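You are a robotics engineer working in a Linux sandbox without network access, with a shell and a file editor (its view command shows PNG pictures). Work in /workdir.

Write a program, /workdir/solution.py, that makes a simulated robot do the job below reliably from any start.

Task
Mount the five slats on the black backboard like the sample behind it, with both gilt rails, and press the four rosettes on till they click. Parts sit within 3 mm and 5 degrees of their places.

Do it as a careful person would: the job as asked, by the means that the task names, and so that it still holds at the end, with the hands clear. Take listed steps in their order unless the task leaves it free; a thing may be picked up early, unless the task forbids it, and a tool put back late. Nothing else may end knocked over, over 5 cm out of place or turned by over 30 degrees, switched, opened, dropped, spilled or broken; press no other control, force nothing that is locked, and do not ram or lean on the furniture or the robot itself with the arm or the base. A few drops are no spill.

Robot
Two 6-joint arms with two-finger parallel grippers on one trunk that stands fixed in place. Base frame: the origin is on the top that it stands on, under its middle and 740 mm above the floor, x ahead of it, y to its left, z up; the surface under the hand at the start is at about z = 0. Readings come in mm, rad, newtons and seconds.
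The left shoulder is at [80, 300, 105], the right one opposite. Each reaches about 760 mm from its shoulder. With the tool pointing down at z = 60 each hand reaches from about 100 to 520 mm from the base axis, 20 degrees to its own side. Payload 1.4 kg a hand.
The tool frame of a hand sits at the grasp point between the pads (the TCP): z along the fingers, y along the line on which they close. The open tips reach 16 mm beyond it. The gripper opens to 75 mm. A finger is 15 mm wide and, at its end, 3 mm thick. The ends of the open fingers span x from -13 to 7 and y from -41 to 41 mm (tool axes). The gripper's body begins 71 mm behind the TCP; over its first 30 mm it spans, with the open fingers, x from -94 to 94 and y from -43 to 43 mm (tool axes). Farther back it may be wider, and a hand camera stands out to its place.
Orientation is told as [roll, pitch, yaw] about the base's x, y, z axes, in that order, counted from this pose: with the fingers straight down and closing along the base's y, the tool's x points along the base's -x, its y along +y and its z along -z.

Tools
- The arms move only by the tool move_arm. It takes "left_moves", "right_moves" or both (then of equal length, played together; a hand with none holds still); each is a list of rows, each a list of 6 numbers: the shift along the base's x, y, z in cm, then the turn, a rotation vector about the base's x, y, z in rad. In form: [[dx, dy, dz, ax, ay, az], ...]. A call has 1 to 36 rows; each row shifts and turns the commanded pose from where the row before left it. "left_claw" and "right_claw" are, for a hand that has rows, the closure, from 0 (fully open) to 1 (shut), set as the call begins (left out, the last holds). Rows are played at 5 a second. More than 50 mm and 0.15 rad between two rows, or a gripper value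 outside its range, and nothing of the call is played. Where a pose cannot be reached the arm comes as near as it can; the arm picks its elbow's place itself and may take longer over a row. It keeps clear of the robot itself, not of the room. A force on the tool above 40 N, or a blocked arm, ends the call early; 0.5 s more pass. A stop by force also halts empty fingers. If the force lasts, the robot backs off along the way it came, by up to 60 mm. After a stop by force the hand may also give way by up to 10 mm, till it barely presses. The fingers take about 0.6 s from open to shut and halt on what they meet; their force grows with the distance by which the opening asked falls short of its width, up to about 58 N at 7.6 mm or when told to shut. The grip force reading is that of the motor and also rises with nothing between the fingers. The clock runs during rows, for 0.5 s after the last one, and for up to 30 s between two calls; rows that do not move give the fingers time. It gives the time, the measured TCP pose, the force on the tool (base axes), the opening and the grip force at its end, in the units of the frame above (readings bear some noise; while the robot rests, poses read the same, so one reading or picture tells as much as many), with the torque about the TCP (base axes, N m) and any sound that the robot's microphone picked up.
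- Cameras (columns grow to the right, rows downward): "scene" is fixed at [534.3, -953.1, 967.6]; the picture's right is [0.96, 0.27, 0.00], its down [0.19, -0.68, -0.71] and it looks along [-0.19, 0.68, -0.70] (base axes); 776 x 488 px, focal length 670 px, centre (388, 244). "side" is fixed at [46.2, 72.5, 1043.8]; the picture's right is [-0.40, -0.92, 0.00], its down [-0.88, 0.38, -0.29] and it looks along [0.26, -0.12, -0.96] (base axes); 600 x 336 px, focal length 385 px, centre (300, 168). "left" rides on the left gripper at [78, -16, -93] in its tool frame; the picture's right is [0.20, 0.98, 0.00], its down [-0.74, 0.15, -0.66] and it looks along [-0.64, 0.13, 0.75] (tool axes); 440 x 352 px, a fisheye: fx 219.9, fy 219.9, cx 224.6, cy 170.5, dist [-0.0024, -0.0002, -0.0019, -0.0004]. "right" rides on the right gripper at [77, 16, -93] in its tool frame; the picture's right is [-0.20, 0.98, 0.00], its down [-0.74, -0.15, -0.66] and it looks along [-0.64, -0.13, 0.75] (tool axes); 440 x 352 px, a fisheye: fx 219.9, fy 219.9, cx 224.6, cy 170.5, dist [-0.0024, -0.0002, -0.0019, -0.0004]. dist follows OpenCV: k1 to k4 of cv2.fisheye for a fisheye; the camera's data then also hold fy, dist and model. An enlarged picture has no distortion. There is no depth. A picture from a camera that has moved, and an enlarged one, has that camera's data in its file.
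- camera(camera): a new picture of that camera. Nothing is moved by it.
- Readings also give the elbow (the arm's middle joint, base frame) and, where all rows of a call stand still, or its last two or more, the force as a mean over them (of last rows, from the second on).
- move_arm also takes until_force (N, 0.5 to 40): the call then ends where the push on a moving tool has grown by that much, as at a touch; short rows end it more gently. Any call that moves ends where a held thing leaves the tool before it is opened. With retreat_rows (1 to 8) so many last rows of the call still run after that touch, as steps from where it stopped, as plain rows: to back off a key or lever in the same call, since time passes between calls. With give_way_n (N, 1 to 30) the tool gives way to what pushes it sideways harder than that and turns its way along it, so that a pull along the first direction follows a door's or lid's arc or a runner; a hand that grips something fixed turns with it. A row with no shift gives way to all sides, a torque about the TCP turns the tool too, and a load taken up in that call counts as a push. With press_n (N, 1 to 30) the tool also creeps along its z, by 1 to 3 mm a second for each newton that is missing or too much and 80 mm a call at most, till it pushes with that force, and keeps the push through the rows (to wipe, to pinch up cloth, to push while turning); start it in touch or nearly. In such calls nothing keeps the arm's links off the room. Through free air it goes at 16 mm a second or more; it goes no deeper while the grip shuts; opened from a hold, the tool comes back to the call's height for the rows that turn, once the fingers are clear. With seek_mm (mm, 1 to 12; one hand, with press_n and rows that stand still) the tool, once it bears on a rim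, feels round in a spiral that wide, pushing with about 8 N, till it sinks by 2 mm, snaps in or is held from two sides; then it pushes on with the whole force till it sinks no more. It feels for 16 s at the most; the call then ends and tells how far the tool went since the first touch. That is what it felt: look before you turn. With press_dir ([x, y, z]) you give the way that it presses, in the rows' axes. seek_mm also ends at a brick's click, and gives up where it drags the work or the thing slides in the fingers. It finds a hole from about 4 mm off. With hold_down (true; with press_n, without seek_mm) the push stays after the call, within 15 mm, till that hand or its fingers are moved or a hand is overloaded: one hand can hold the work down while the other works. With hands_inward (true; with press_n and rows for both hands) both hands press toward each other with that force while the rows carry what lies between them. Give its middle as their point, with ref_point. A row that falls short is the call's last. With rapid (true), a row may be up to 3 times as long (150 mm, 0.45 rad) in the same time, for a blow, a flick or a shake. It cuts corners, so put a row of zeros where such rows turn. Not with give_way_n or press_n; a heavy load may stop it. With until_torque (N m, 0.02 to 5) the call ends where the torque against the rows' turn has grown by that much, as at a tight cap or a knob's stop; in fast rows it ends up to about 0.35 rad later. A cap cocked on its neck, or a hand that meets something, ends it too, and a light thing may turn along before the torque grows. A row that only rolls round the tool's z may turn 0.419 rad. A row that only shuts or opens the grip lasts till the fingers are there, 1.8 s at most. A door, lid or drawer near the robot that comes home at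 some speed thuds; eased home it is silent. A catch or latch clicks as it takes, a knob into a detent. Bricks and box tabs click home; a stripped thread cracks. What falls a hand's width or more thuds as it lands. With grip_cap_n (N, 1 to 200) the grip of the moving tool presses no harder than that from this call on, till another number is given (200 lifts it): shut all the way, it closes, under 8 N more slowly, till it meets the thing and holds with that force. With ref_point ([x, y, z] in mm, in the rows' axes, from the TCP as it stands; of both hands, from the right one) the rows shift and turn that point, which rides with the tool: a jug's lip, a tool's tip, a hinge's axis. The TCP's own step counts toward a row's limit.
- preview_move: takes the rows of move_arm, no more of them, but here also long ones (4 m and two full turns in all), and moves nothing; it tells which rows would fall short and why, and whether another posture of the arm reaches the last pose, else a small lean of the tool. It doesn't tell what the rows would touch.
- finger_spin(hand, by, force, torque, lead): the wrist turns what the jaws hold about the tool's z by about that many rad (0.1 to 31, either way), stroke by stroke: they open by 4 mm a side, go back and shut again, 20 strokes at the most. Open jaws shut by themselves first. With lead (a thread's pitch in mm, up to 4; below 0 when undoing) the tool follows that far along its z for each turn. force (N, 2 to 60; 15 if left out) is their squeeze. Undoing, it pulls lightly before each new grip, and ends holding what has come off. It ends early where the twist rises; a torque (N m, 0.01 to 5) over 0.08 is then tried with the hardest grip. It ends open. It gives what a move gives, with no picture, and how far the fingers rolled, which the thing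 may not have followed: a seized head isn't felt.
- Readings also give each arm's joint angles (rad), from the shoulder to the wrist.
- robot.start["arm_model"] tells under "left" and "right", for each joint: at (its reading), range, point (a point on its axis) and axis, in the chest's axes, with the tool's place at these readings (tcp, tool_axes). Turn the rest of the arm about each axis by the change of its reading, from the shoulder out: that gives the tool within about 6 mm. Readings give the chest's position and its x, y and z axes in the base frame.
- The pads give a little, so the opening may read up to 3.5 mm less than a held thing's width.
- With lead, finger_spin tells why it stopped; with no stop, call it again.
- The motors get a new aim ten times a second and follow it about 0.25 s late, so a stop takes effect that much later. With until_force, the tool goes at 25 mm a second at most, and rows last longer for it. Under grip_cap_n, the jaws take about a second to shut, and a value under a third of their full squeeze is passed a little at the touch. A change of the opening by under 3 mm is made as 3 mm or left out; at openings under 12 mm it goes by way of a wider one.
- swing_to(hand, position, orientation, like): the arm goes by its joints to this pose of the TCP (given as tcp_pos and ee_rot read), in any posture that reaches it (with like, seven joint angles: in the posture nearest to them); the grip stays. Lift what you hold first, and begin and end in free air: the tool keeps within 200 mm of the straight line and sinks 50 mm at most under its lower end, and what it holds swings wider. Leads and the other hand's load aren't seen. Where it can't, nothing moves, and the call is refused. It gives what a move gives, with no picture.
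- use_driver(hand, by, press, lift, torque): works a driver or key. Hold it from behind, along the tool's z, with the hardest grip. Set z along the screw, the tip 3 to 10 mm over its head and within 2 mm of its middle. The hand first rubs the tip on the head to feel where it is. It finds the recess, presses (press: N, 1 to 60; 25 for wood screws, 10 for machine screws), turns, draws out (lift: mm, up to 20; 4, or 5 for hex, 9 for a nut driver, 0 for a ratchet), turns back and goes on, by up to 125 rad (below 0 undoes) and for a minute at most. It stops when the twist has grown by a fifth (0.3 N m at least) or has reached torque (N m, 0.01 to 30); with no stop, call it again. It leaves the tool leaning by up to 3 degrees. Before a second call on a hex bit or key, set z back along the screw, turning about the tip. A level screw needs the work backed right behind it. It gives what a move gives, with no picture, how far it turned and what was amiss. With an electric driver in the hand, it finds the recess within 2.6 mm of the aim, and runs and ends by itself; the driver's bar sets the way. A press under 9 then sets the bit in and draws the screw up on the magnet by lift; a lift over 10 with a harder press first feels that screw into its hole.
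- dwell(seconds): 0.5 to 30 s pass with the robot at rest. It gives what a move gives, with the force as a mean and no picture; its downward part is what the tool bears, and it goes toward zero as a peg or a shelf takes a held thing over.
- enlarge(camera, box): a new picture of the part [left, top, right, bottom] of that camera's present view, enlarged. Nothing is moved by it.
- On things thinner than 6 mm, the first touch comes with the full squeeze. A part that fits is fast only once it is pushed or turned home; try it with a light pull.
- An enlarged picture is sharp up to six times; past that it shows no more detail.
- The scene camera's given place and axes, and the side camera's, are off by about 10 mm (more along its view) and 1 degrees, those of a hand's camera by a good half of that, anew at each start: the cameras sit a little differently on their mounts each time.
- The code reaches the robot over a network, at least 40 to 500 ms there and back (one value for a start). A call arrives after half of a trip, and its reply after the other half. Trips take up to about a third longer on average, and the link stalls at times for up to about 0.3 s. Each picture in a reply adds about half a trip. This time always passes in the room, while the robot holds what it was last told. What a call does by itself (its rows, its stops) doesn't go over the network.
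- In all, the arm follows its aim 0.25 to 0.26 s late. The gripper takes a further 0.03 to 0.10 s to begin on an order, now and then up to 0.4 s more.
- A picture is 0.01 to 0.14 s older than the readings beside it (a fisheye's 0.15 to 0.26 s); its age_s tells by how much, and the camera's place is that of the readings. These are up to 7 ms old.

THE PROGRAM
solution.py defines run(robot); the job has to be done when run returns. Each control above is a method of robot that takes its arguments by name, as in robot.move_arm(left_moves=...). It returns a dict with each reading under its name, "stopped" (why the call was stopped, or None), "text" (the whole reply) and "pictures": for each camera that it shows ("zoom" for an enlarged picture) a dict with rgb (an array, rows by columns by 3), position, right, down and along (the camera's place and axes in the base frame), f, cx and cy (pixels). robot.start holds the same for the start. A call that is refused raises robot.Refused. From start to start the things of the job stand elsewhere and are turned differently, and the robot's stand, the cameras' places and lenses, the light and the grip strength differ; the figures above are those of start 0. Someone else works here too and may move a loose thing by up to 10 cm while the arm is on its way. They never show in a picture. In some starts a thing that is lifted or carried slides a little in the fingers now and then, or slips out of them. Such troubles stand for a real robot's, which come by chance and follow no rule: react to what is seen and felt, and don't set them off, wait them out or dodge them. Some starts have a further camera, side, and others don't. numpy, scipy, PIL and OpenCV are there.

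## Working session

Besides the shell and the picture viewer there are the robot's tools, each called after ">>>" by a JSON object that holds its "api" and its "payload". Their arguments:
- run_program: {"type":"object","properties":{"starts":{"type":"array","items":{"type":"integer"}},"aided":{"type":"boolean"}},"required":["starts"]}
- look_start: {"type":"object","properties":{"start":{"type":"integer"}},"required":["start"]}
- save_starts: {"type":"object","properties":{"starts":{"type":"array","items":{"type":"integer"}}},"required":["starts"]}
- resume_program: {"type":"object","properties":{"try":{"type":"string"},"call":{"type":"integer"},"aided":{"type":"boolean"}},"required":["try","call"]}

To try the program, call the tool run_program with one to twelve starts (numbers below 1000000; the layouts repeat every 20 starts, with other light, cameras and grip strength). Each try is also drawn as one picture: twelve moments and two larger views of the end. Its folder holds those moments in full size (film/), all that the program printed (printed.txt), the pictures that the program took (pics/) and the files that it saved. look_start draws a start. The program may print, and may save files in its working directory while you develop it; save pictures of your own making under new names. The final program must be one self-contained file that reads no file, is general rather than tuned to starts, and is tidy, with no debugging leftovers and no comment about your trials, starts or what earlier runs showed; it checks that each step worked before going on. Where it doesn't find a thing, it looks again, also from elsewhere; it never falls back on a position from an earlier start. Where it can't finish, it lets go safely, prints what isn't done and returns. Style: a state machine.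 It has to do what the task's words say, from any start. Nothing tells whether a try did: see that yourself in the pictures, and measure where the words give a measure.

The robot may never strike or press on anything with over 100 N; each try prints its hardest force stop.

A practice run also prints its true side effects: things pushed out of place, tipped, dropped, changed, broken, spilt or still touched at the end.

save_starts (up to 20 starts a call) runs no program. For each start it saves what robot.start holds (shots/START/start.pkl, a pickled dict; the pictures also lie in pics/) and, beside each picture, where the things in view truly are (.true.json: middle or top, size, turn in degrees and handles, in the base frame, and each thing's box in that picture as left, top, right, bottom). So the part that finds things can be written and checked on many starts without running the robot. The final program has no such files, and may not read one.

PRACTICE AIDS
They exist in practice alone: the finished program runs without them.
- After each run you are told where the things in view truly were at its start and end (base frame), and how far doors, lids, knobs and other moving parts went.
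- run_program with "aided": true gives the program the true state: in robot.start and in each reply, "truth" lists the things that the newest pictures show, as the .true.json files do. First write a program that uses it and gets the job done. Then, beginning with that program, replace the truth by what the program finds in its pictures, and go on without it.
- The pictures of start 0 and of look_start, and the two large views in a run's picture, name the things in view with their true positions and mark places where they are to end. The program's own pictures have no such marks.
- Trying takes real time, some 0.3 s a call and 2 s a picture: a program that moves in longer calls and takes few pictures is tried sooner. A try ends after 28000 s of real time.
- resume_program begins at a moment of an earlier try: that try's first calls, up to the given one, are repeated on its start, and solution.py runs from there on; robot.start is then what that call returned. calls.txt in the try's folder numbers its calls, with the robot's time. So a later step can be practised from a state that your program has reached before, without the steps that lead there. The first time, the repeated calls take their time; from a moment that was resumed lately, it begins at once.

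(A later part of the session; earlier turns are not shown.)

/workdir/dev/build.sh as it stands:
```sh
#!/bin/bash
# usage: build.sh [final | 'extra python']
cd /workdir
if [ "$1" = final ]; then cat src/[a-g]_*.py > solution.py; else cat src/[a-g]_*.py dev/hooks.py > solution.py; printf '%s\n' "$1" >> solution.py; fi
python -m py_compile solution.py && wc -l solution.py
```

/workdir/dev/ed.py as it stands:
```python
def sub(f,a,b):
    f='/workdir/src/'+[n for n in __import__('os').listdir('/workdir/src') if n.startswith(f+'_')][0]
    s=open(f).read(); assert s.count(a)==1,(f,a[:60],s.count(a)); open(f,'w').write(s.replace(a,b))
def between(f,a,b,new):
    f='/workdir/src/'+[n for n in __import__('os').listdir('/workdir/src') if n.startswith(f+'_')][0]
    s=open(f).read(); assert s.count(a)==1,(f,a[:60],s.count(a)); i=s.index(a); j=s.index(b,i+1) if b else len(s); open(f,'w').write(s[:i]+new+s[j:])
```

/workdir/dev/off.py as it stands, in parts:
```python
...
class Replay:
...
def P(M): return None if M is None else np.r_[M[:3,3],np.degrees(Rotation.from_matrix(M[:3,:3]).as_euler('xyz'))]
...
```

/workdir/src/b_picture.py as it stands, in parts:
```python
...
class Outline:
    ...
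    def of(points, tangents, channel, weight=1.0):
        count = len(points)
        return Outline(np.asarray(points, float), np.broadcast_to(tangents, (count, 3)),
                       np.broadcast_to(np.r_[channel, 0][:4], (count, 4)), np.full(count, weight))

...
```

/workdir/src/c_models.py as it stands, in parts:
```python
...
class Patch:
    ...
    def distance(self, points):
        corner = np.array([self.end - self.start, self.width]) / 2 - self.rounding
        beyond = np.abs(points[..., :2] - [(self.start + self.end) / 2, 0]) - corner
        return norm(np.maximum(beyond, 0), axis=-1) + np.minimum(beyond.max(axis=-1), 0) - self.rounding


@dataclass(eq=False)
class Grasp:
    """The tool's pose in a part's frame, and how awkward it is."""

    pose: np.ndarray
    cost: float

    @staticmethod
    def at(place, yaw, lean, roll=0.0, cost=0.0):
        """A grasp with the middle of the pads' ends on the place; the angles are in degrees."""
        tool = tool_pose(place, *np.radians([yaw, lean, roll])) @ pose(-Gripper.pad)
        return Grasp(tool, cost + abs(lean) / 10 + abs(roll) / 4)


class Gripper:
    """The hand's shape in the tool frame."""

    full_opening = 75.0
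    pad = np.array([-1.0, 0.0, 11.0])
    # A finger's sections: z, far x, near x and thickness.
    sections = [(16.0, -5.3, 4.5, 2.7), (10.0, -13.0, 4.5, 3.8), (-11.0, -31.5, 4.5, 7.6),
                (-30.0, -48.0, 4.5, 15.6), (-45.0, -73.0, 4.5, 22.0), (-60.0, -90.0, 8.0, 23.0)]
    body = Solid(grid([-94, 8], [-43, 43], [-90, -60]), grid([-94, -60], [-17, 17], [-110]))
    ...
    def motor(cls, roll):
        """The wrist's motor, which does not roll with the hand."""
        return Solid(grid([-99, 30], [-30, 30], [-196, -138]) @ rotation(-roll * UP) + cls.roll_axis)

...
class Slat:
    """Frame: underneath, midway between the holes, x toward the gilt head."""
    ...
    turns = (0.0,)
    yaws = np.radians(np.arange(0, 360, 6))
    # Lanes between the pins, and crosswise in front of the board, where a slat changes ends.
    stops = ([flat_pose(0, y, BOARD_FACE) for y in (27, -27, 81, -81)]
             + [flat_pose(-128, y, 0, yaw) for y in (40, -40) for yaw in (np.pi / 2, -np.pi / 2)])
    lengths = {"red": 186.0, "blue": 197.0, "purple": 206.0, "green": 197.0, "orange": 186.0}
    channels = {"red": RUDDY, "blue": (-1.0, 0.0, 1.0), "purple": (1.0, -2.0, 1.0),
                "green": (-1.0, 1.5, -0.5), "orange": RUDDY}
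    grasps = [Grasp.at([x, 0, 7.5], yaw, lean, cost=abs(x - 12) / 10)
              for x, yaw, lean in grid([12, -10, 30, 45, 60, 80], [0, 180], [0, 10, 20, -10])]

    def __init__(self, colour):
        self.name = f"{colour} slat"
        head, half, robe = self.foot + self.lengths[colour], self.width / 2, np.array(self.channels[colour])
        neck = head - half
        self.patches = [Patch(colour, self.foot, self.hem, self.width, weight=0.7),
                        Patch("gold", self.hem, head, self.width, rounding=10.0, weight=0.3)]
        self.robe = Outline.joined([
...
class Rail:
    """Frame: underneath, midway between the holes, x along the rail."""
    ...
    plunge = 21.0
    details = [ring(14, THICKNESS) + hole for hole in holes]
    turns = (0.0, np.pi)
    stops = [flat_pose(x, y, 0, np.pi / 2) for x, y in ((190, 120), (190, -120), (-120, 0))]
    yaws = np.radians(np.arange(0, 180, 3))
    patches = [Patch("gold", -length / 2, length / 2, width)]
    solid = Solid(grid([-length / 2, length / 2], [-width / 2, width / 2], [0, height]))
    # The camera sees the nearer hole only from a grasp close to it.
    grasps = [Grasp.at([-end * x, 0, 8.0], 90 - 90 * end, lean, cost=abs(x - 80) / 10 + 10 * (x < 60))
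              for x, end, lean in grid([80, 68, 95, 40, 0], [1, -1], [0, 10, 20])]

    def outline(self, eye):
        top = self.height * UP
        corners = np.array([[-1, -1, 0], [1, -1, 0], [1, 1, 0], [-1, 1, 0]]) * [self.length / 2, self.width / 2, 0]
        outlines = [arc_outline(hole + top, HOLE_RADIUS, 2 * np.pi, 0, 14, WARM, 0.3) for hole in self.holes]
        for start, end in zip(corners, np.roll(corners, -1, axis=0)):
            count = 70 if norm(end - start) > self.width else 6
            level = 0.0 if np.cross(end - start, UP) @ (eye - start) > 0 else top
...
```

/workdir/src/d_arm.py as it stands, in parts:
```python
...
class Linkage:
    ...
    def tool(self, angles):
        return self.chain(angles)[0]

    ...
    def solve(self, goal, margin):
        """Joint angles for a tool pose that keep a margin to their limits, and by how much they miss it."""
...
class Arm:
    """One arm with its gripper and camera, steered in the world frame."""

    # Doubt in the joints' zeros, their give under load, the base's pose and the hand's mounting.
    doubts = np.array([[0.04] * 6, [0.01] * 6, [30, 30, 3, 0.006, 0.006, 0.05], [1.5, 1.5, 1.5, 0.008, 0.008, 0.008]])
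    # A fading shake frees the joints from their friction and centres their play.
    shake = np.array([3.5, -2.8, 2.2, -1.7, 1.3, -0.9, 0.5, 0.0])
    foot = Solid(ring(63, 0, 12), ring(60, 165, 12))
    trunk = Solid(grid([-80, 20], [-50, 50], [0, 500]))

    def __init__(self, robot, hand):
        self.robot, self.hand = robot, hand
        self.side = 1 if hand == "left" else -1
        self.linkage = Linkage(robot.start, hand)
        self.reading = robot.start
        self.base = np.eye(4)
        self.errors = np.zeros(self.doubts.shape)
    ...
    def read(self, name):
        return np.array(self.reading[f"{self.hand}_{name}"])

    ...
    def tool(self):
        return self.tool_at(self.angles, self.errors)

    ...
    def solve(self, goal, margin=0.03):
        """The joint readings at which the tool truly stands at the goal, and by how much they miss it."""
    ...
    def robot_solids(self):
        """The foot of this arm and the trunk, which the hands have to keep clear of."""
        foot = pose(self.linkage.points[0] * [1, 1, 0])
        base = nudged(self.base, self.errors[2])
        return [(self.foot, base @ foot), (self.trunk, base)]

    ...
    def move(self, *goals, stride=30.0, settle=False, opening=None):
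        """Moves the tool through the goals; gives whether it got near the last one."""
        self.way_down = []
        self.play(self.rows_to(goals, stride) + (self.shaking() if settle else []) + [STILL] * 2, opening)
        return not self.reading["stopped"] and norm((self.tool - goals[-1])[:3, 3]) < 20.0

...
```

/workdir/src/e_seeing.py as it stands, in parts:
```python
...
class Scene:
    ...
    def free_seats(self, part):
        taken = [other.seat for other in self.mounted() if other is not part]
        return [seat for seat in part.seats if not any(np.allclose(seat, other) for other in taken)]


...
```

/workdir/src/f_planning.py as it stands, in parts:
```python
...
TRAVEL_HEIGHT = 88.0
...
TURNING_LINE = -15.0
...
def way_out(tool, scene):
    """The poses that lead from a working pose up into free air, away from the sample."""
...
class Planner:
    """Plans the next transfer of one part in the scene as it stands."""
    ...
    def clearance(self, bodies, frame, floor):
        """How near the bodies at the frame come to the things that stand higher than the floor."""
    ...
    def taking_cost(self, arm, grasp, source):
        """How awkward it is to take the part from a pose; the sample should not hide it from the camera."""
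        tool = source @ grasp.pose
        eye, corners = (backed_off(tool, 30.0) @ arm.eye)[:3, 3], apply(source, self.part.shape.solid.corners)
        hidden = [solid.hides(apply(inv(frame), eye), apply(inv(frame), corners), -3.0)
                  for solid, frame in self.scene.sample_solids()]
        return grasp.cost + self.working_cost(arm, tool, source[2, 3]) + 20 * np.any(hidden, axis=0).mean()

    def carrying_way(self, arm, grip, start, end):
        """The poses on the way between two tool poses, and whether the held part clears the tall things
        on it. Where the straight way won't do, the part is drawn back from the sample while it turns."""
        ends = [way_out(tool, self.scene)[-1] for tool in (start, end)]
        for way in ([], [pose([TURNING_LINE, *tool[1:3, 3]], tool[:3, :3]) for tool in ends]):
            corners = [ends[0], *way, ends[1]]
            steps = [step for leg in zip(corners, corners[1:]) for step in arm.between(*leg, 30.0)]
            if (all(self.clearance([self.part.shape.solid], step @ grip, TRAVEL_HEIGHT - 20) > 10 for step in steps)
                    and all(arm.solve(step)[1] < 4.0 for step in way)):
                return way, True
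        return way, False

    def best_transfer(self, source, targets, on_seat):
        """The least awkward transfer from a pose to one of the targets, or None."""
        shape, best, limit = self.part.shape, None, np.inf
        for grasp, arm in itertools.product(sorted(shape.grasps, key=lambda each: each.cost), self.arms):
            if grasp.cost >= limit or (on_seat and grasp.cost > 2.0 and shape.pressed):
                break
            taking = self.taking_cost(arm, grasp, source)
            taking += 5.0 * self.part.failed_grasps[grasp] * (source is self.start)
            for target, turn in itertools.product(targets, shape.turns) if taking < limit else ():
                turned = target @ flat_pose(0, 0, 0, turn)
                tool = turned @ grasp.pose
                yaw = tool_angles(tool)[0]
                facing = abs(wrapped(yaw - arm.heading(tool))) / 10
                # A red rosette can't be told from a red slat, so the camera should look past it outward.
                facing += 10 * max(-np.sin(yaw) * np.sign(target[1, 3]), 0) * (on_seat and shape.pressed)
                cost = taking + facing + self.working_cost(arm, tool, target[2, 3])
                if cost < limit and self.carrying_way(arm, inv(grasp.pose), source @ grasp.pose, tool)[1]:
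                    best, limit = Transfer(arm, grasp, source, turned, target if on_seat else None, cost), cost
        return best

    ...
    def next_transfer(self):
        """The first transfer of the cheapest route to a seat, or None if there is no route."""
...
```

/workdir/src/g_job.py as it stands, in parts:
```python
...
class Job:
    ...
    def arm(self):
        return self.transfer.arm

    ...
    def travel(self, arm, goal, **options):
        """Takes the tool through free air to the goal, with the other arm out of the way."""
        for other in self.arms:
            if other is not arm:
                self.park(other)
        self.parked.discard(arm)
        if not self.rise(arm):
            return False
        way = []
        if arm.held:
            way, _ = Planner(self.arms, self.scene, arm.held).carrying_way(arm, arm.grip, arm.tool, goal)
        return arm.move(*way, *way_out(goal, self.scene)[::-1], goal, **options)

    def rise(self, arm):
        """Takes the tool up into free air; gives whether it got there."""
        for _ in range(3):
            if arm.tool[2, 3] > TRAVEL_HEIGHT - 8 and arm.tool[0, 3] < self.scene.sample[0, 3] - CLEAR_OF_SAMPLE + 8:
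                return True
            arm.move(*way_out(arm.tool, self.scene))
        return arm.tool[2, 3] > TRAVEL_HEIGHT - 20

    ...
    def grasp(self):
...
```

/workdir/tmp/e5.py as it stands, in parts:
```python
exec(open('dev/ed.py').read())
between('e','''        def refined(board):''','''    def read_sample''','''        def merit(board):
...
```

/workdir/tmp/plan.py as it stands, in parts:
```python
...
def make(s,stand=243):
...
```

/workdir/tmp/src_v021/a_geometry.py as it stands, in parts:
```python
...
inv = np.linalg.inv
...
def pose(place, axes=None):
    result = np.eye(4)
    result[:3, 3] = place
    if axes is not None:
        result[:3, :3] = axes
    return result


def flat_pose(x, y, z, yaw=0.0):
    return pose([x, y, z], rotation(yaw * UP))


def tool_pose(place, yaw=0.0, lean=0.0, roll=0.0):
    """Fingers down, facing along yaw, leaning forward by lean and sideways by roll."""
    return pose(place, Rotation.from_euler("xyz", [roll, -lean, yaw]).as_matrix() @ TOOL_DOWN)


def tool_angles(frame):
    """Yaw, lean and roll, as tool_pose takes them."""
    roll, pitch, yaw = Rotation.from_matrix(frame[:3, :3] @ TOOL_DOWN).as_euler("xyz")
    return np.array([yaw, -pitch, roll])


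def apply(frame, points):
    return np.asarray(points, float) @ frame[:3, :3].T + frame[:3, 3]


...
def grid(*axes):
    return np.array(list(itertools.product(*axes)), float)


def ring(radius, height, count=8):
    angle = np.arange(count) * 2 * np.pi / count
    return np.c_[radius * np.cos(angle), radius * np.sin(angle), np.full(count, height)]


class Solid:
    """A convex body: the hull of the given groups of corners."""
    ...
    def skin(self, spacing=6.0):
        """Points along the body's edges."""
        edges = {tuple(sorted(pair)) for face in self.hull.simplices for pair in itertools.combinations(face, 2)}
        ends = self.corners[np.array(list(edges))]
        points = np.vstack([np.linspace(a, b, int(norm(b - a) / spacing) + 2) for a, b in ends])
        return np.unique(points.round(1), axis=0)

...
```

```bash
cd /workdir && cp -r src tmp/src_v024 && python - <<'E'
exec(open('dev/ed.py').read())
sub('d','''    foot = Solid(ring(63, 0, 12), ring(60, 165, 12))
''','''    foot = Solid(ring(42, 0, 12), ring(42, 62, 12))
    shoulder = Solid(ring(63, 62, 12), ring(60, 165, 12))
''')
sub('d','''        """The foot of this arm and the trunk, which the hands have to keep clear of."""''','''        """The foot and shoulder of this arm and the trunk, which the hands have to keep clear of."""''')
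sub('d','''return [(self.foot, base @ foot), (self.trunk, base)]''','''return [(self.foot, base @ foot), (self.shoulder, base @ foot), (self.trunk, base)]''')
between('f','    def carrying_way(','    def best_transfer(','''    def clears(self, frame):
        """Whether the part, carried at the frame, keeps clear of the tall things."""
        return self.clearance([self.part.shape.solid], frame, TRAVEL_HEIGHT - 20) > 10

    def way_up(self, tool, grip):
        """The way out with the part in hand: one that lies under a shoulder is drawn out before it rises."""
        above, lifted, free = way_out(tool, self.scene)
        shifts = (pose([ahead, 0, 0]) for ahead in (0, 30, 60))
        shift = next((shift for shift in shifts if self.clears(shift @ free @ grip)), np.eye(4))
        return [above, lifted, shift @ lifted, shift @ free]

    def carrying_way(self, arm, grip, start, end):
        """The poses on the way between two tool poses, and whether the held part clears the tall things
        on it. Where the straight way won't do, the part is drawn back from the sample while it turns."""
        ends = [self.way_up(tool, grip)[-1] for tool in (start, end)]
        for way in ([], [pose([TURNING_LINE, *tool[1:3, 3]], tool[:3, :3]) for tool in ends]):
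            corners = [ends[0], *way, ends[1]]
            steps = [step for leg in zip(corners, corners[1:]) for step in arm.between(*leg, 30.0)]
            if all(self.clears(step @ grip) for step in steps) and all(arm.solve(step)[1] < 4.0 for step in way):
                return way, True
        return way, False

''')
sub('g','''        return arm.move(*way, *way_out(goal, self.scene)[::-1], goal, **options)
''','''        return arm.move(*way, *self.way_up(arm, goal)[::-1], goal, **options)

    def way_up(self, arm, tool):
        if arm.held:
            return Planner(self.arms, self.scene, arm.held).way_up(tool, arm.grip)
        return way_out(tool, self.scene)
''')
sub('g','''            arm.move(*way_out(arm.tool, self.scene))
        return''','''            arm.move(*self.way_up(arm, arm.tool))
        return''')
E
cat > tmp/d254.py <<'E'
exec(open('dev/off.py').read())
job=Replay('024_254').job(121)
part=[p for p in job.scene.parts if p.shape.name=='green slat'][0]
pl=Planner(job.arms,job.scene,part);t0=time.time()
t=pl.next_transfer();print(time.time()-t0,t and (t.arm.hand,P(t.grasp.pose),P(t.target),t.cost))
for w in pl.way_up(t.source@t.grasp.pose,inv(t.grasp.pose)): print(P(w))
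E
python tmp/d254.py
cat > tmp/stress.py <<'E'
import sys
args=sys.argv[1:];sys.argv=sys.argv[:1]
exec(open('tmp/plan.py').read())
seed,n=int(args[0]),int(args[1]);kinds=args[2] if len(args)>2 else 'srx'
rng=np.random.default_rng(seed)
for it in range(n):
    s=int(rng.integers(20));job,b,names=make(s);parts=job.scene.parts
    idx=[i for i in range(11) if ('s' if i<5 else 'r' if i<7 else 'x') in kinds]
    k=int(rng.choice(idx))
    for i,p in enumerate(parts[:k]):
        p.seat=job.scene.free_seats(p)[int(rng.integers(len(job.scene.free_seats(p))))];p.pose=p.seat
    p=parts[k];p0=p.pose;pl=Planner(job.arms,job.scene,p)
    for _ in range(100):
        a=rng.uniform(0,2*np.pi);d=rng.uniform(40,100)
        p.pose=pose([d*np.cos(a),d*np.sin(a),0])@p0@flat_pose(0,0,0,rng.uniform(-.15,.15))
        pts=apply(p.pose,p.shape.solid.skin(3))
        if min(so.distance(apply(inv(f),pts)).min() for so,f in pl.solids)>3 and np.abs(apply(inv(job.arms[0].base),pts)[:,1]).max()<480: break
    else: continue
    st=P(p.pose)[[0,1,5]].round();out=[];t0=time.time()
    for j in range(4):
        t=Planner(job.arms,job.scene,p).next_transfer()
        if t is None: out.append('NONE');break
        out.append(f'{t.arm.hand[0]}{t.cost:.0f}');p.pose=t.target
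        if t.seat is not None: break
    print(s,k,p.shape.name,st,'base',apply(inv(job.arms[0].base),[*st[:2],0])[:2].round(),' '.join(out),f'{time.time()-t0:.0f}s',flush=True)
E
export OMP_NUM_THREADS=1 OPENBLAS_NUM_THREADS=1; (timeout 540 python tmp/stress.py 1 400 sr > tmp/st1.txt &  timeout 540 python tmp/stress.py 2 400 rx > tmp/st2.txt; wait); wc -l tmp/st?.txt; grep NONE tmp/st?.txt
```

```text
2.6797149181365967 ('left', array([ 57.11,   0.  ,  18.16, 180.  ,  10.  , 180.  ]), array([  0., -54.,  20.,   0.,   0.,   0.]), np.float64(12.94589049486618))
[ -40.14  317.87   28.16  180.     10.   -168.  ]
[ -43.56  317.15   48.    180.     10.   -168.  ]
[  16.44  317.15   48.    180.     10.   -168.  ]
[  16.44  317.15   88.    180.     10.   -168.  ]
  400 tmp/st1.txt
  106 tmp/st2.txt
  506 total
tmp/st1.txt:16 5 gilt rail [223. 114.  87.] base [468. 151.] NONE 1s
tmp/st1.txt:9 5 gilt rail [222. 105.  92.] base [518. 193.] NONE 1s
tmp/st1.txt:15 6 gilt rail [216. -95.  91.] base [512.  -7.] NONE 0s
tmp/st1.txt:17 2 red slat [ -90. -301.   13.] base [ 156. -363.] NONE 1s
tmp/st1.txt:2 4 green slat [-136.  350.    3.] base [110. 387.] NONE 1s
tmp/st1.txt:13 0 red slat [-183. -307.    8.] base [ 112. -219.] NONE 2s
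tmp/st2.txt:19 6 gilt rail [228. -68.  89.] base [524. -80.] NONE 1s
```

```bash
cd /workdir && cat > tmp/case.py <<'E'
import sys
args=sys.argv[1:];sys.argv=sys.argv[:1]
exec(open('tmp/plan.py').read())
cases=[(16,5,223,114,87),(9,5,222,105,92),(15,6,216,-95,91),(19,6,228,-68,89),(17,2,-90,-301,13),(2,4,-136,350,3),(13,0,-183,-307,8)]
if args:
    Slat.grasps=[Grasp.at([x, 0, 7.5], yaw, lean, cost=abs(x - 12) / 10) for x, yaw, lean in grid([12, -10, 30, 45, 60, 80, 95], [0, 180], [0, 10, 20, -10, -20,-30])]
    Rail.grasps=[Grasp.at([-end * x, 0, 8.0], 90 - 90 * end, lean, cost=abs(x - 80) / 10 + 10 * (x < 60)) for x, end, lean in grid([80, 68, 95, 40, 0,120,140], [1, -1], [0, 10, 20,30,-10,-20])]
for s,k,x,y,yaw in cases:
    job,b,names=make(s);parts=job.scene.parts
    for p in parts[:k]: p.seat=job.scene.free_seats(p)[0];p.pose=p.seat
    p=parts[k];p.pose=flat_pose(x,y,0,np.radians(yaw));pl=Planner(job.arms,job.scene,p)
    t=pl.next_transfer();print(s,k,p.shape.name,t and (t.arm.hand,t.grasp.pose[:3,3].round(),np.degrees(tool_angles(t.grasp.pose)).round(),t.target[:2,3],t.cost))
    if t is None:
        arm=job.arms[int(y<0)]
        for g in p.shape.grasps:
            tool=pl.start@g.pose
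            angles,miss=arm.solve(tool,margin=0.08)
            if miss>1: continue
            above,lifted,free=way_out(tool,job.scene)
            steps=[tool,above,lifted]+arm.between(lifted,free,30.)
            hand=pl.hand+[arm.lens,Gripper.motor(angles[5])]
            tips=min(pl.clearance(pl.tips,s,4) for s in steps);hr=min(pl.clearance(hand,s,0) for s in steps)
            if hr>-6: print('  ',g.pose[:3,3].round(),np.degrees(tool_angles(tool)).round(),'tips %.1f'%tips,'hand %.1f'%hr,[round(arm.solve(s)[1],1) for s in (lifted,free)],pl.taking_cost(arm,g,pl.start), 'held', pl.clearance([p.shape.solid],pl.way_up(tool,inv(g.pose))[-1]@inv(g.pose),TRAVEL_HEIGHT-20))
E
python tmp/case.py 1
```

```text
16 5 gilt rail ('left', array([101.,  -0.,  17.]), array([180.,  30.,   0.]), array([-47.5,   0. ]), np.float64(4.791329386060895))
9 5 gilt rail ('left', array([101.,  -0.,  17.]), array([180.,  30.,   0.]), array([-47.5,   0. ]), np.float64(8.314148189558077))
15 6 gilt rail ('right', array([-126.,    0.,   17.]), array([ 0., 30.,  0.]), array([47.5,  0. ]), np.float64(7.420229757082402))
19 6 gilt rail ('right', array([-146.,    0.,   17.]), array([ 0., 30.,  0.]), array([47.5,  0. ]), np.float64(10.600063556930554))
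17 2 red slat ('right', array([15.,  0., 18.]), array([  0., -20.,   0.]), array([-128.,  -40.]), np.float64(12.816479388568712))
2 4 green slat None
   [11.  0. 18.] [ 3. -0.  0.] tips 15.0 hand -1.2 [np.float64(0.0), np.float64(0.0)] inf held 1.676067860510443
   [ 9.  0. 18.] [ 3. 10. -0.] tips 9.4 hand -5.0 [np.float64(0.0), np.float64(0.0)] inf held 1.6760678605105
   [13.  0. 19.] [  3. -10.   0.] tips 15.0 hand -4.7 [np.float64(0.0), np.float64(0.0)] inf held 1.676067860510443
   [15.  0. 18.] [  3. -20.   0.] tips 15.0 hand -4.0 [np.float64(0.0), np.float64(0.0)] inf held 12.152866857519655
   [17.  0. 18.] [  3. -30.   0.] tips 15.0 hand 5.4 [np.float64(0.0), np.float64(0.0)] 9.099276333618516 held 14.703311621757535
   [-9.  0. 19.] [  3. -10.   0.] tips 5.7 hand -1.2 [np.float64(0.0), np.float64(0.0)] inf held 1.676067860510443
   [-7.  0. 18.] [  3. -20.   0.] tips 7.0 hand -4.8 [np.float64(0.0), np.float64(0.0)] inf held 12.15286685751964
   [-5.  0. 18.] [  3. -30.   0.] tips 9.0 hand -2.8 [np.float64(0.0), np.float64(0.0)] inf held 14.703311621757507
   [29.  0. 18.] [ 3. -0.  0.] tips 15.0 hand -5.0 [np.float64(0.0), np.float64(0.0)] inf held 1.676067860510443
   [27.  0. 18.] [ 3. 10. -0.] tips 15.0 hand -2.2 [np.float64(0.0), np.float64(0.0)] inf held 1.6760678605105
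   [31.  0. 19.] [  3. -10.   0.] tips 15.0 hand -6.0 [np.float64(0.0), np.float64(0.0)] inf held 1.676067860510443
   [33.  0. 18.] [  3. -20.   0.] tips 15.0 hand 1.6 [np.float64(0.0), np.float64(0.0)] inf held 12.152866857519669
   [35.  0. 18.] [  3. -30.   0.] tips 15.0 hand 11.3 [np.float64(0.0), np.float64(0.0)] 5.406349048191016 held 14.703311621757535
   [42.  0. 18.] [ 3. 10. -0.] tips 15.0 hand -5.3 [np.float64(0.0), np.float64(0.0)] inf held 1.6760678605105
   [40.  0. 17.] [ 3. 20.  0.] tips 15.0 hand -3.2 [np.float64(0.0), np.float64(0.0)] inf held 1.676067860510443
   [46.  0. 19.] [  3. -10.   0.] tips 15.0 hand -1.4 [np.float64(0.0), np.float64(0.0)] inf held 1.676067860510443
   [48.  0. 18.] [  3. -20.   0.] tips 15.0 hand 10.7 [np.float64(0.0), np.float64(0.0)] 6.2219210999995305 held 12.152866857519655
   [50.  0. 18.] [  3. -30.   0.] tips 15.0 hand 11.3 [np.float64(0.0), np.float64(0.0)] 7.278255367612225 held 14.703311621757535
   [59.  0. 18.] [ 3. -0.  0.] tips 15.0 hand -3.7 [np.float64(0.0), np.float64(0.0)] inf held 1.676067860510443
   [61.  0. 19.] [  3. -10.   0.] tips 15.0 hand 3.7 [np.float64(0.0), np.float64(0.0)] 14.591926768955602 held 1.676067860510443
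   [63.  0. 18.] [  3. -20.   0.] tips 15.0 hand 14.6 [np.float64(0.0), np.float64(0.0)] 6.8 held 12.15286685751964
   [65.  0. 18.] [  3. -30.   0.] tips 15.0 hand 11.3 [np.float64(0.0), np.float64(0.0)] 9.224661337217555 held 14.703311621757535
   [79.  0. 18.] [ 3. -0.  0.] tips 15.0 hand 2.6 [np.float64(0.0), np.float64(0.0)] 17.65441041219582 held 1.676067860510443
   [77.  0. 18.] [ 3. 10. -0.] tips 15.0 hand -3.9 [np.float64(0.0), np.float64(0.0)] inf held 1.6760678605105
   [81.  0. 19.] [  3. -10.   0.] tips 15.0 hand 15.0 [np.float64(0.0), np.float64(0.0)] 7.8 held 1.676067860510443
   [83.  0. 18.] [  3. -20.   0.] tips 15.0 hand 15.0 [np.float64(0.0), np.float64(0.0)] 8.8 held 12.152866857519655
   [85.  0. 18.] [  3. -30.   0.] tips 15.0 hand 11.3 [np.float64(0.0), np.float64(0.0)] 11.897938384352141 held 14.703311621757535
   [94.  0. 18.] [ 3. -0.  0.] tips 15.0 hand 12.2 [np.float64(0.0), np.float64(0.0)] 8.559349943844252 held 1.676067860510443
   [92.  0. 18.] [ 3. 10. -0.] tips 15.0 hand 0.7 [np.float64(0.0), np.float64(0.0)] inf held 1.6760678605105
   [90.  0. 17.] [ 3. 20.  0.] tips 15.0 hand -5.6 [np.float64(0.0), np.float64(0.0)] inf held 1.676067860510443
   [96.  0. 19.] [  3. -10.   0.] tips 15.0 hand 15.0 [np.float64(0.0), np.float64(0.0)] 9.3 held 1.676067860510443
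   [98.  0. 18.] [  3. -20.   0.] tips 15.0 hand 15.0 [np.float64(0.0), np.float64(0.0)] 10.3 held 12.152866857519669
   [100.   0.  18.] [  3. -30.   0.] tips 15.0 hand 11.3 [np.float64(0.0), np.float64(0.0)] 13.960812545429349 held 14.703311621757535
13 0 red slat None
   [11.  0. 18.] [ 8. -0.  0.] tips 14.6 hand 7.9 [np.float64(0.0), np.float64(0.0)] 3.056201030762885 held -7.200180802295783
   [ 9.  0. 18.] [ 8. 10. -0.] tips 9.8 hand -4.7 [np.float64(0.0), np.float64(0.0)] inf held -6.764455210820081
   [13.  0. 19.] [  8. -10.   0.] tips 15.0 hand 15.0 [np.float64(0.0), np.float64(0.0)] 1.0 held -7.493466539198778
   [15.  0. 18.] [  8. -20.  -0.] tips 15.0 hand 15.0 [np.float64(0.0), np.float64(0.0)] 2.0 held -7.821361028029344
   [17.  0. 18.] [  8. -30.   0.] tips 15.0 hand 9.3 [np.float64(0.0), np.float64(0.0)] 4.845843521196392 held 12.065396236669017
   [-9.  0. 19.] [  8. -10.   0.] tips 6.2 hand -0.5 [np.float64(0.0), np.float64(0.0)] inf held -7.493466539198778
   [-7.  0. 18.] [  8. -20.  -0.] tips 7.3 hand 7.6 [np.float64(0.0), np.float64(0.0)] 7.628900028825931 held -7.821361028029344
   [-5.  0. 18.] [  8. -30.   0.] tips 10.8 hand 10.5 [np.float64(0.0), np.float64(0.0)] 6.2279602558026 held 12.065396236669017
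   [29.  0. 18.] [ 8. -0.  0.] tips 15.0 hand 15.0 [np.float64(0.0), np.float64(0.0)] 1.8 held -7.200180802295783
   [27.  0. 18.] [ 8. 10. -0.] tips 15.0 hand 6.9 [np.float64(0.0), np.float64(0.0)] 6.956757635549987 held -6.764455210820081
   [31.  0. 19.] [  8. -10.   0.] tips 15.0 hand 15.0 [np.float64(0.0), np.float64(0.0)] 2.8 held -7.493466539198778
   [33.  0. 18.] [  8. -20.  -0.] tips 15.0 hand 15.0 [np.float64(0.0), np.float64(0.0)] 3.8 held -7.821361028029344
   [35.  0. 18.] [  8. -30.   0.] tips 15.0 hand 7.2 [np.float64(0.0), np.float64(0.0)] 8.965875634620765 held 12.065396236669017
   [44.  0. 18.] [ 8. -0.  0.] tips 15.0 hand 15.0 [np.float64(0.0), np.float64(0.0)] 3.3 held -7.200180802295783
   [42.  0. 18.] [ 8. 10. -0.] tips 15.0 hand 15.0 [np.float64(0.0), np.float64(0.0)] 4.3 held -6.764455210820081
   [40.  0. 17.] [ 8. 20.  0.] tips 15.0 hand 5.1 [np.float64(0.0), np.float64(0.0)] 13.19487035489788 held -6.2628122884224595
   [46.  0. 19.] [  8. -10.   0.] tips 15.0 hand 15.0 [np.float64(0.0), np.float64(0.0)] 4.3 held -7.493466539198778
   [48.  0. 18.] [  8. -20.  -0.] tips 15.0 hand 15.0 [np.float64(0.0), np.float64(0.0)] 5.3 held -7.821361028029344
   [50.  0. 18.] [  8. -30.   0.] tips 15.0 hand 6.6 [np.float64(0.0), np.float64(0.0)] 11.554721221064469 held 12.065396236669017
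   [59.  0. 18.] [ 8. -0.  0.] tips 15.0 hand 15.0 [np.float64(0.0), np.float64(0.0)] 4.8 held -7.200180802295783
   [57.  0. 18.] [ 8. 10. -0.] tips 15.0 hand 15.0 [np.float64(0.0), np.float64(0.0)] 5.8 held -6.764455210820081
   [55.  0. 17.] [ 8. 20.  0.] tips 15.0 hand 14.1 [np.float64(0.0), np.float64(0.0)] 7.557907929212856 held -6.2628122884224595
   [61.  0. 19.] [  8. -10.   0.] tips 15.0 hand 15.0 [np.float64(0.0), np.float64(0.0)] 5.8 held -7.493466539198778
   [63.  0. 18.] [  8. -20.  -0.] tips 15.0 hand 13.8 [np.float64(0.0), np.float64(0.0)] 6.80196515119566 held -7.821361028029344
   [65.  0. 18.] [  8. -30.   0.] tips 15.0 hand 5.5 [np.float64(0.0), np.float64(0.0)] 14.895920349391451 held 12.065396236669017
   [79.  0. 18.] [ 8. -0.  0.] tips 15.0 hand 15.0 [np.float64(0.0), np.float64(0.0)] 6.8 held -7.200180802295783
   [77.  0. 18.] [ 8. 10. -0.] tips 15.0 hand 15.0 [np.float64(0.0), np.float64(0.0)] 7.8 held -6.764455210820081
   [75.  0. 17.] [ 8. 20.  0.] tips 15.0 hand 15.0 [np.float64(0.0), np.float64(0.0)] 8.8 held -6.2628122884224595
   [81.  0. 19.] [  8. -10.   0.] tips 15.0 hand 15.0 [np.float64(0.0), np.float64(0.0)] 7.8 held -7.493466539198778
   [83.  0. 18.] [  8. -20.  -0.] tips 15.0 hand 12.6 [np.float64(0.0), np.float64(0.0)] 8.965892386041507 held -7.821361028029344
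   [85.  0. 18.] [  8. -30.   0.] tips 15.0 hand 4.6 [np.float64(0.0), np.float64(0.0)] 18.930199422095175 held 12.065396236669017
   [94.  0. 18.] [ 8. -0.  0.] tips 15.0 hand 15.0 [np.float64(0.0), np.float64(0.0)] 8.3 held -7.200180802295783
   [92.  0. 18.] [ 8. 10. -0.] tips 15.0 hand 15.0 [np.float64(0.0), np.float64(0.0)] 9.3 held -6.764455210820074
   [90.  0. 17.] [ 8. 20.  0.] tips 15.0 hand 15.0 [np.float64(0.0), np.float64(0.0)] 10.3 held -6.2628122884224595
   [96.  0. 19.] [  8. -10.   0.] tips 14.4 hand 14.4 [np.float64(0.0), np.float64(0.0)] 9.3 held -7.493466539198778
   [98.  0. 18.] [  8. -20.  -0.] tips 11.8 hand 11.2 [np.float64(0.0), np.float64(0.0)] 10.9616708902093 held -7.821361028029344
   [100.   0.  18.] [  8. -30.   0.] tips 9.6 hand 4.1 [np.float64(0.0), np.float64(1.5)] 21.940697830426235 held 12.065396236669017
```

```bash
cd /workdir && python - <<'E'
exec(open('dev/ed.py').read())
between('c','@dataclass(eq=False)\nclass Grasp:','class Gripper:','''@dataclass(eq=False)
class Grasp:
    """The tool's pose in a part's frame, how awkward it is, and whether it will do for mounting the part."""

    pose: np.ndarray
    cost: float
    mounts: bool

    @staticmethod
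    def at(place, yaw, lean, roll=0.0, cost=0.0, mounts=True):
        """A grasp with the middle of the pads' ends on the place; the angles are in degrees."""
        tool = tool_pose(place, *np.radians([yaw, lean, roll])) @ pose(-Gripper.pad)
        return Grasp(tool, cost + abs(lean) / 10 + abs(roll) / 4, mounts and abs(lean) <= 20)


''')
sub('c','''    grasps = [Grasp.at([x, 0, 7.5], yaw, lean, cost=abs(x - 12) / 10)
              for x, yaw, lean in grid([12, -10, 30, 45, 60, 80], [0, 180], [0, 10, 20, -10])]''','''    grasps = [Grasp.at([x, 0, 7.5], yaw, lean, cost=abs(x - 12) / 10, mounts=lean >= -10)
              for x, yaw, lean in grid([12, -10, 30, 45, 60, 80], [0, 180], [0, 10, 20, -10, -20])]''')
sub('c','''    grasps = [Grasp.at([-end * x, 0, 8.0], 90 - 90 * end, lean, cost=abs(x - 80) / 10 + 10 * (x < 60))
              for x, end, lean in grid([80, 68, 95, 40, 0], [1, -1], [0, 10, 20])]''','''    grasps = [Grasp.at([-end * x, 0, 8.0], 90 - 90 * end, lean, cost=abs(x - 80) / 10, mounts=60 < x < 100)
              for x, end, lean in grid([80, 68, 95, 40, 0, 120, 140], [1, -1], [0, 10, 20, 30])]''')
sub('f','''            if grasp.cost >= limit or (on_seat and grasp.cost > 2.0 and shape.pressed):
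                break
''','''            if grasp.cost >= limit or (on_seat and not grasp.mounts):
                continue
''')
sub('f','for ahead in (0, 30, 60))','for ahead in range(0, 151, 30))')
E
python tmp/case.py | cut -c1-200 | head -30; cat dev/plans.sh
```

```text
16 5 gilt rail ('left', array([101.,  -0.,  17.]), array([180.,  30.,   0.]), array([190., 120.]), np.float64(4.866693760079628))
9 5 gilt rail ('left', array([101.,  -0.,  17.]), array([180.,  30.,   0.]), array([-120.,    0.]), np.float64(9.16751630476608))
15 6 gilt rail ('right', array([-126.,    0.,   17.]), array([ 0., 30.,  0.]), array([ 190., -120.]), np.float64(7.1249749468470185))
19 6 gilt rail ('right', array([-146.,    0.,   17.]), array([ 0., 30.,  0.]), array([ 190., -120.]), np.float64(9.663086327226278))
17 2 red slat ('right', array([15.,  0., 18.]), array([  0., -20.,   0.]), array([-128.,  -40.]), np.float64(12.816479388568712))
2 4 green slat ('left', array([81.,  0., 19.]), array([  0., -10.,   0.]), array([0., 0.]), np.float64(16.17121183960156))
13 0 red slat ('right', array([11.,  0., 18.]), array([ 0., -0.,  0.]), array([  0., -81.]), np.float64(3.9483850531726166))
#!/bin/bash
cd /workdir
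(timeout 570 python tmp/plan.py 0 1 2 3 4 5 6 7 8 9 > tmp/p1.txt 2>&1 &  timeout 570 python tmp/plan.py 10 11 12 13 14 15 16 17 18 19 > tmp/p2.txt 2>&1; wait); cat tmp/p1.txt tmp/p2.txt | sed -E 's/\[[-0-9., ]+\] -90(.0)? //; s/(red |blue|purp|gree|oran) /s/g; s/(red |blue|purp|gree|oran)~ /s~/g; s/gilt /g/g; s/rose~ /o~/g; s/rose /o/g; s/; / /g' | cut -c1-230
```

```bash
cd /workdir && export OMP_NUM_THREADS=1 OPENBLAS_NUM_THREADS=1; dev/plans.sh
```

```text
0 sr5 sl3 sl3 sr3 sl7 gl1 gr0 ol0 ol2 o~r5 or0 or7 39s
1 sl2 sl2 sr5 sr3 sl3 gl0 gr1 o~l8[308,193 y-90 l44 r10] ol0 ol0 or7 or2 39s
2 sr5 sl8[-31,228 y3 l-0 r0] sl3 sr3 sl3 gl1 gr0 o~l13[348,193 y-90 l44 r10] ol0 ol1 or6 or3 28s
3 sl2 sr2 sr5 s~l0 sr3 sl4 gl1 gr0 ol9[254,201 y90 l-10 r-0] ol2 or2 or7 49s
4 sr2 s~l2 sr2 sl4 sr14[-69,209 y-4 l20 r0] sr3 gl0 gr0 o~l4 ol0 o~l3 ol0 or3 o~r9[318,-199 y75 l44 r-10] or0 68s
5 sl2 sr6 sl3 sr3 sl4 gl1 gr0 o~l5 ol0 ol2 o~r3 or0 o~r10[336,-220 y-0 l44 r10] ol0 57s
6 sr6 s~l1 sr2 sl4 sl6 sr3 gl0 gr0 ol2 ol2 o~r4 or0 or0 42s
7 sl4 sl2 s~r1 sl3 sl3 sl3 gl5 gr1 ol8 o~l18[362,201 y-30 l48 r-10] ol0 o~r4 or0 o~r5 ol2 73s
8 sl2 s~l1 sr2 sr3 sr3 sl5 gl1 gr0 o~l8 ol0 ol5 or0 or4 28s
9 sl2 sl8 sl3 sr6 sr6 gl1 gr2 o~l5 ol0 ol2 o~r4 or0 o~r5 ol2 61s
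10 sl2 sr2 sl6 sl3 sl3 gl2 gr1 ol0 ol2 o~r11[336,-199 y60 l48 r0] or0 o~r5 ol2 40s
11 sl2 sr2 sl3 s~l0 sr3 sr3 gl0 gr1 ol3 ol2 or7 o~r10[364,-243 y-0 l44 r10] ol0 41s
12 sl7 sr4 sl7 sl3 sl3 gl0 gr3 o~l5 ol0 ol0 o~r3 or0 or2 47s
13 s~r1 sl2 sl7 sl8 sl4 sl3 gl1 gr1 o~l11[336,206 y-15 l44 r-10] ol0 ol0 o~r3 or0 or2 53s
14 sl2 sr2 sr5 sl5 sl4 gl0 gr0 o~l3 ol0 o~l15[344,198 y-60 l48 r0] ol0 or8[290,-216 y0 l20 r0] or2 57s
15 s~r0 sl2 sl2 s~r1 sl3 sl3 s~l0 sr6 gl0 gr2 ol2 ol5 o~r9[270,-193 y90 l44 r-10] ol2 o~r5 ol2 60s
16 s~r0 sl2 sr2 sl3 sl7 sl3 gl1 gr0 ol5 o~l4 ol0 or2 or3 31s
17 sl2 s~l5 sr2 sr3 sr12[-75,204 y2 l10 r-0] sr3 gl0 gr0 o~r9[232,141 y0 l37 r0] or0 ol0 o~r4 or0 or5 44s
18 s~r1 sl2 sl2 sl6 sl3 sl4 gl1 gr1 o~l5 ol0 ol6 or0 o~r5 ol2 60s
19 sr3 sl3 sl3 sl5 sr3 gl0 gr3 o~l4 ol0 ol0 or0 or2 23s
```

```bash
cd /workdir && dev/build.sh ""
```

```text
1836 solution.py
```

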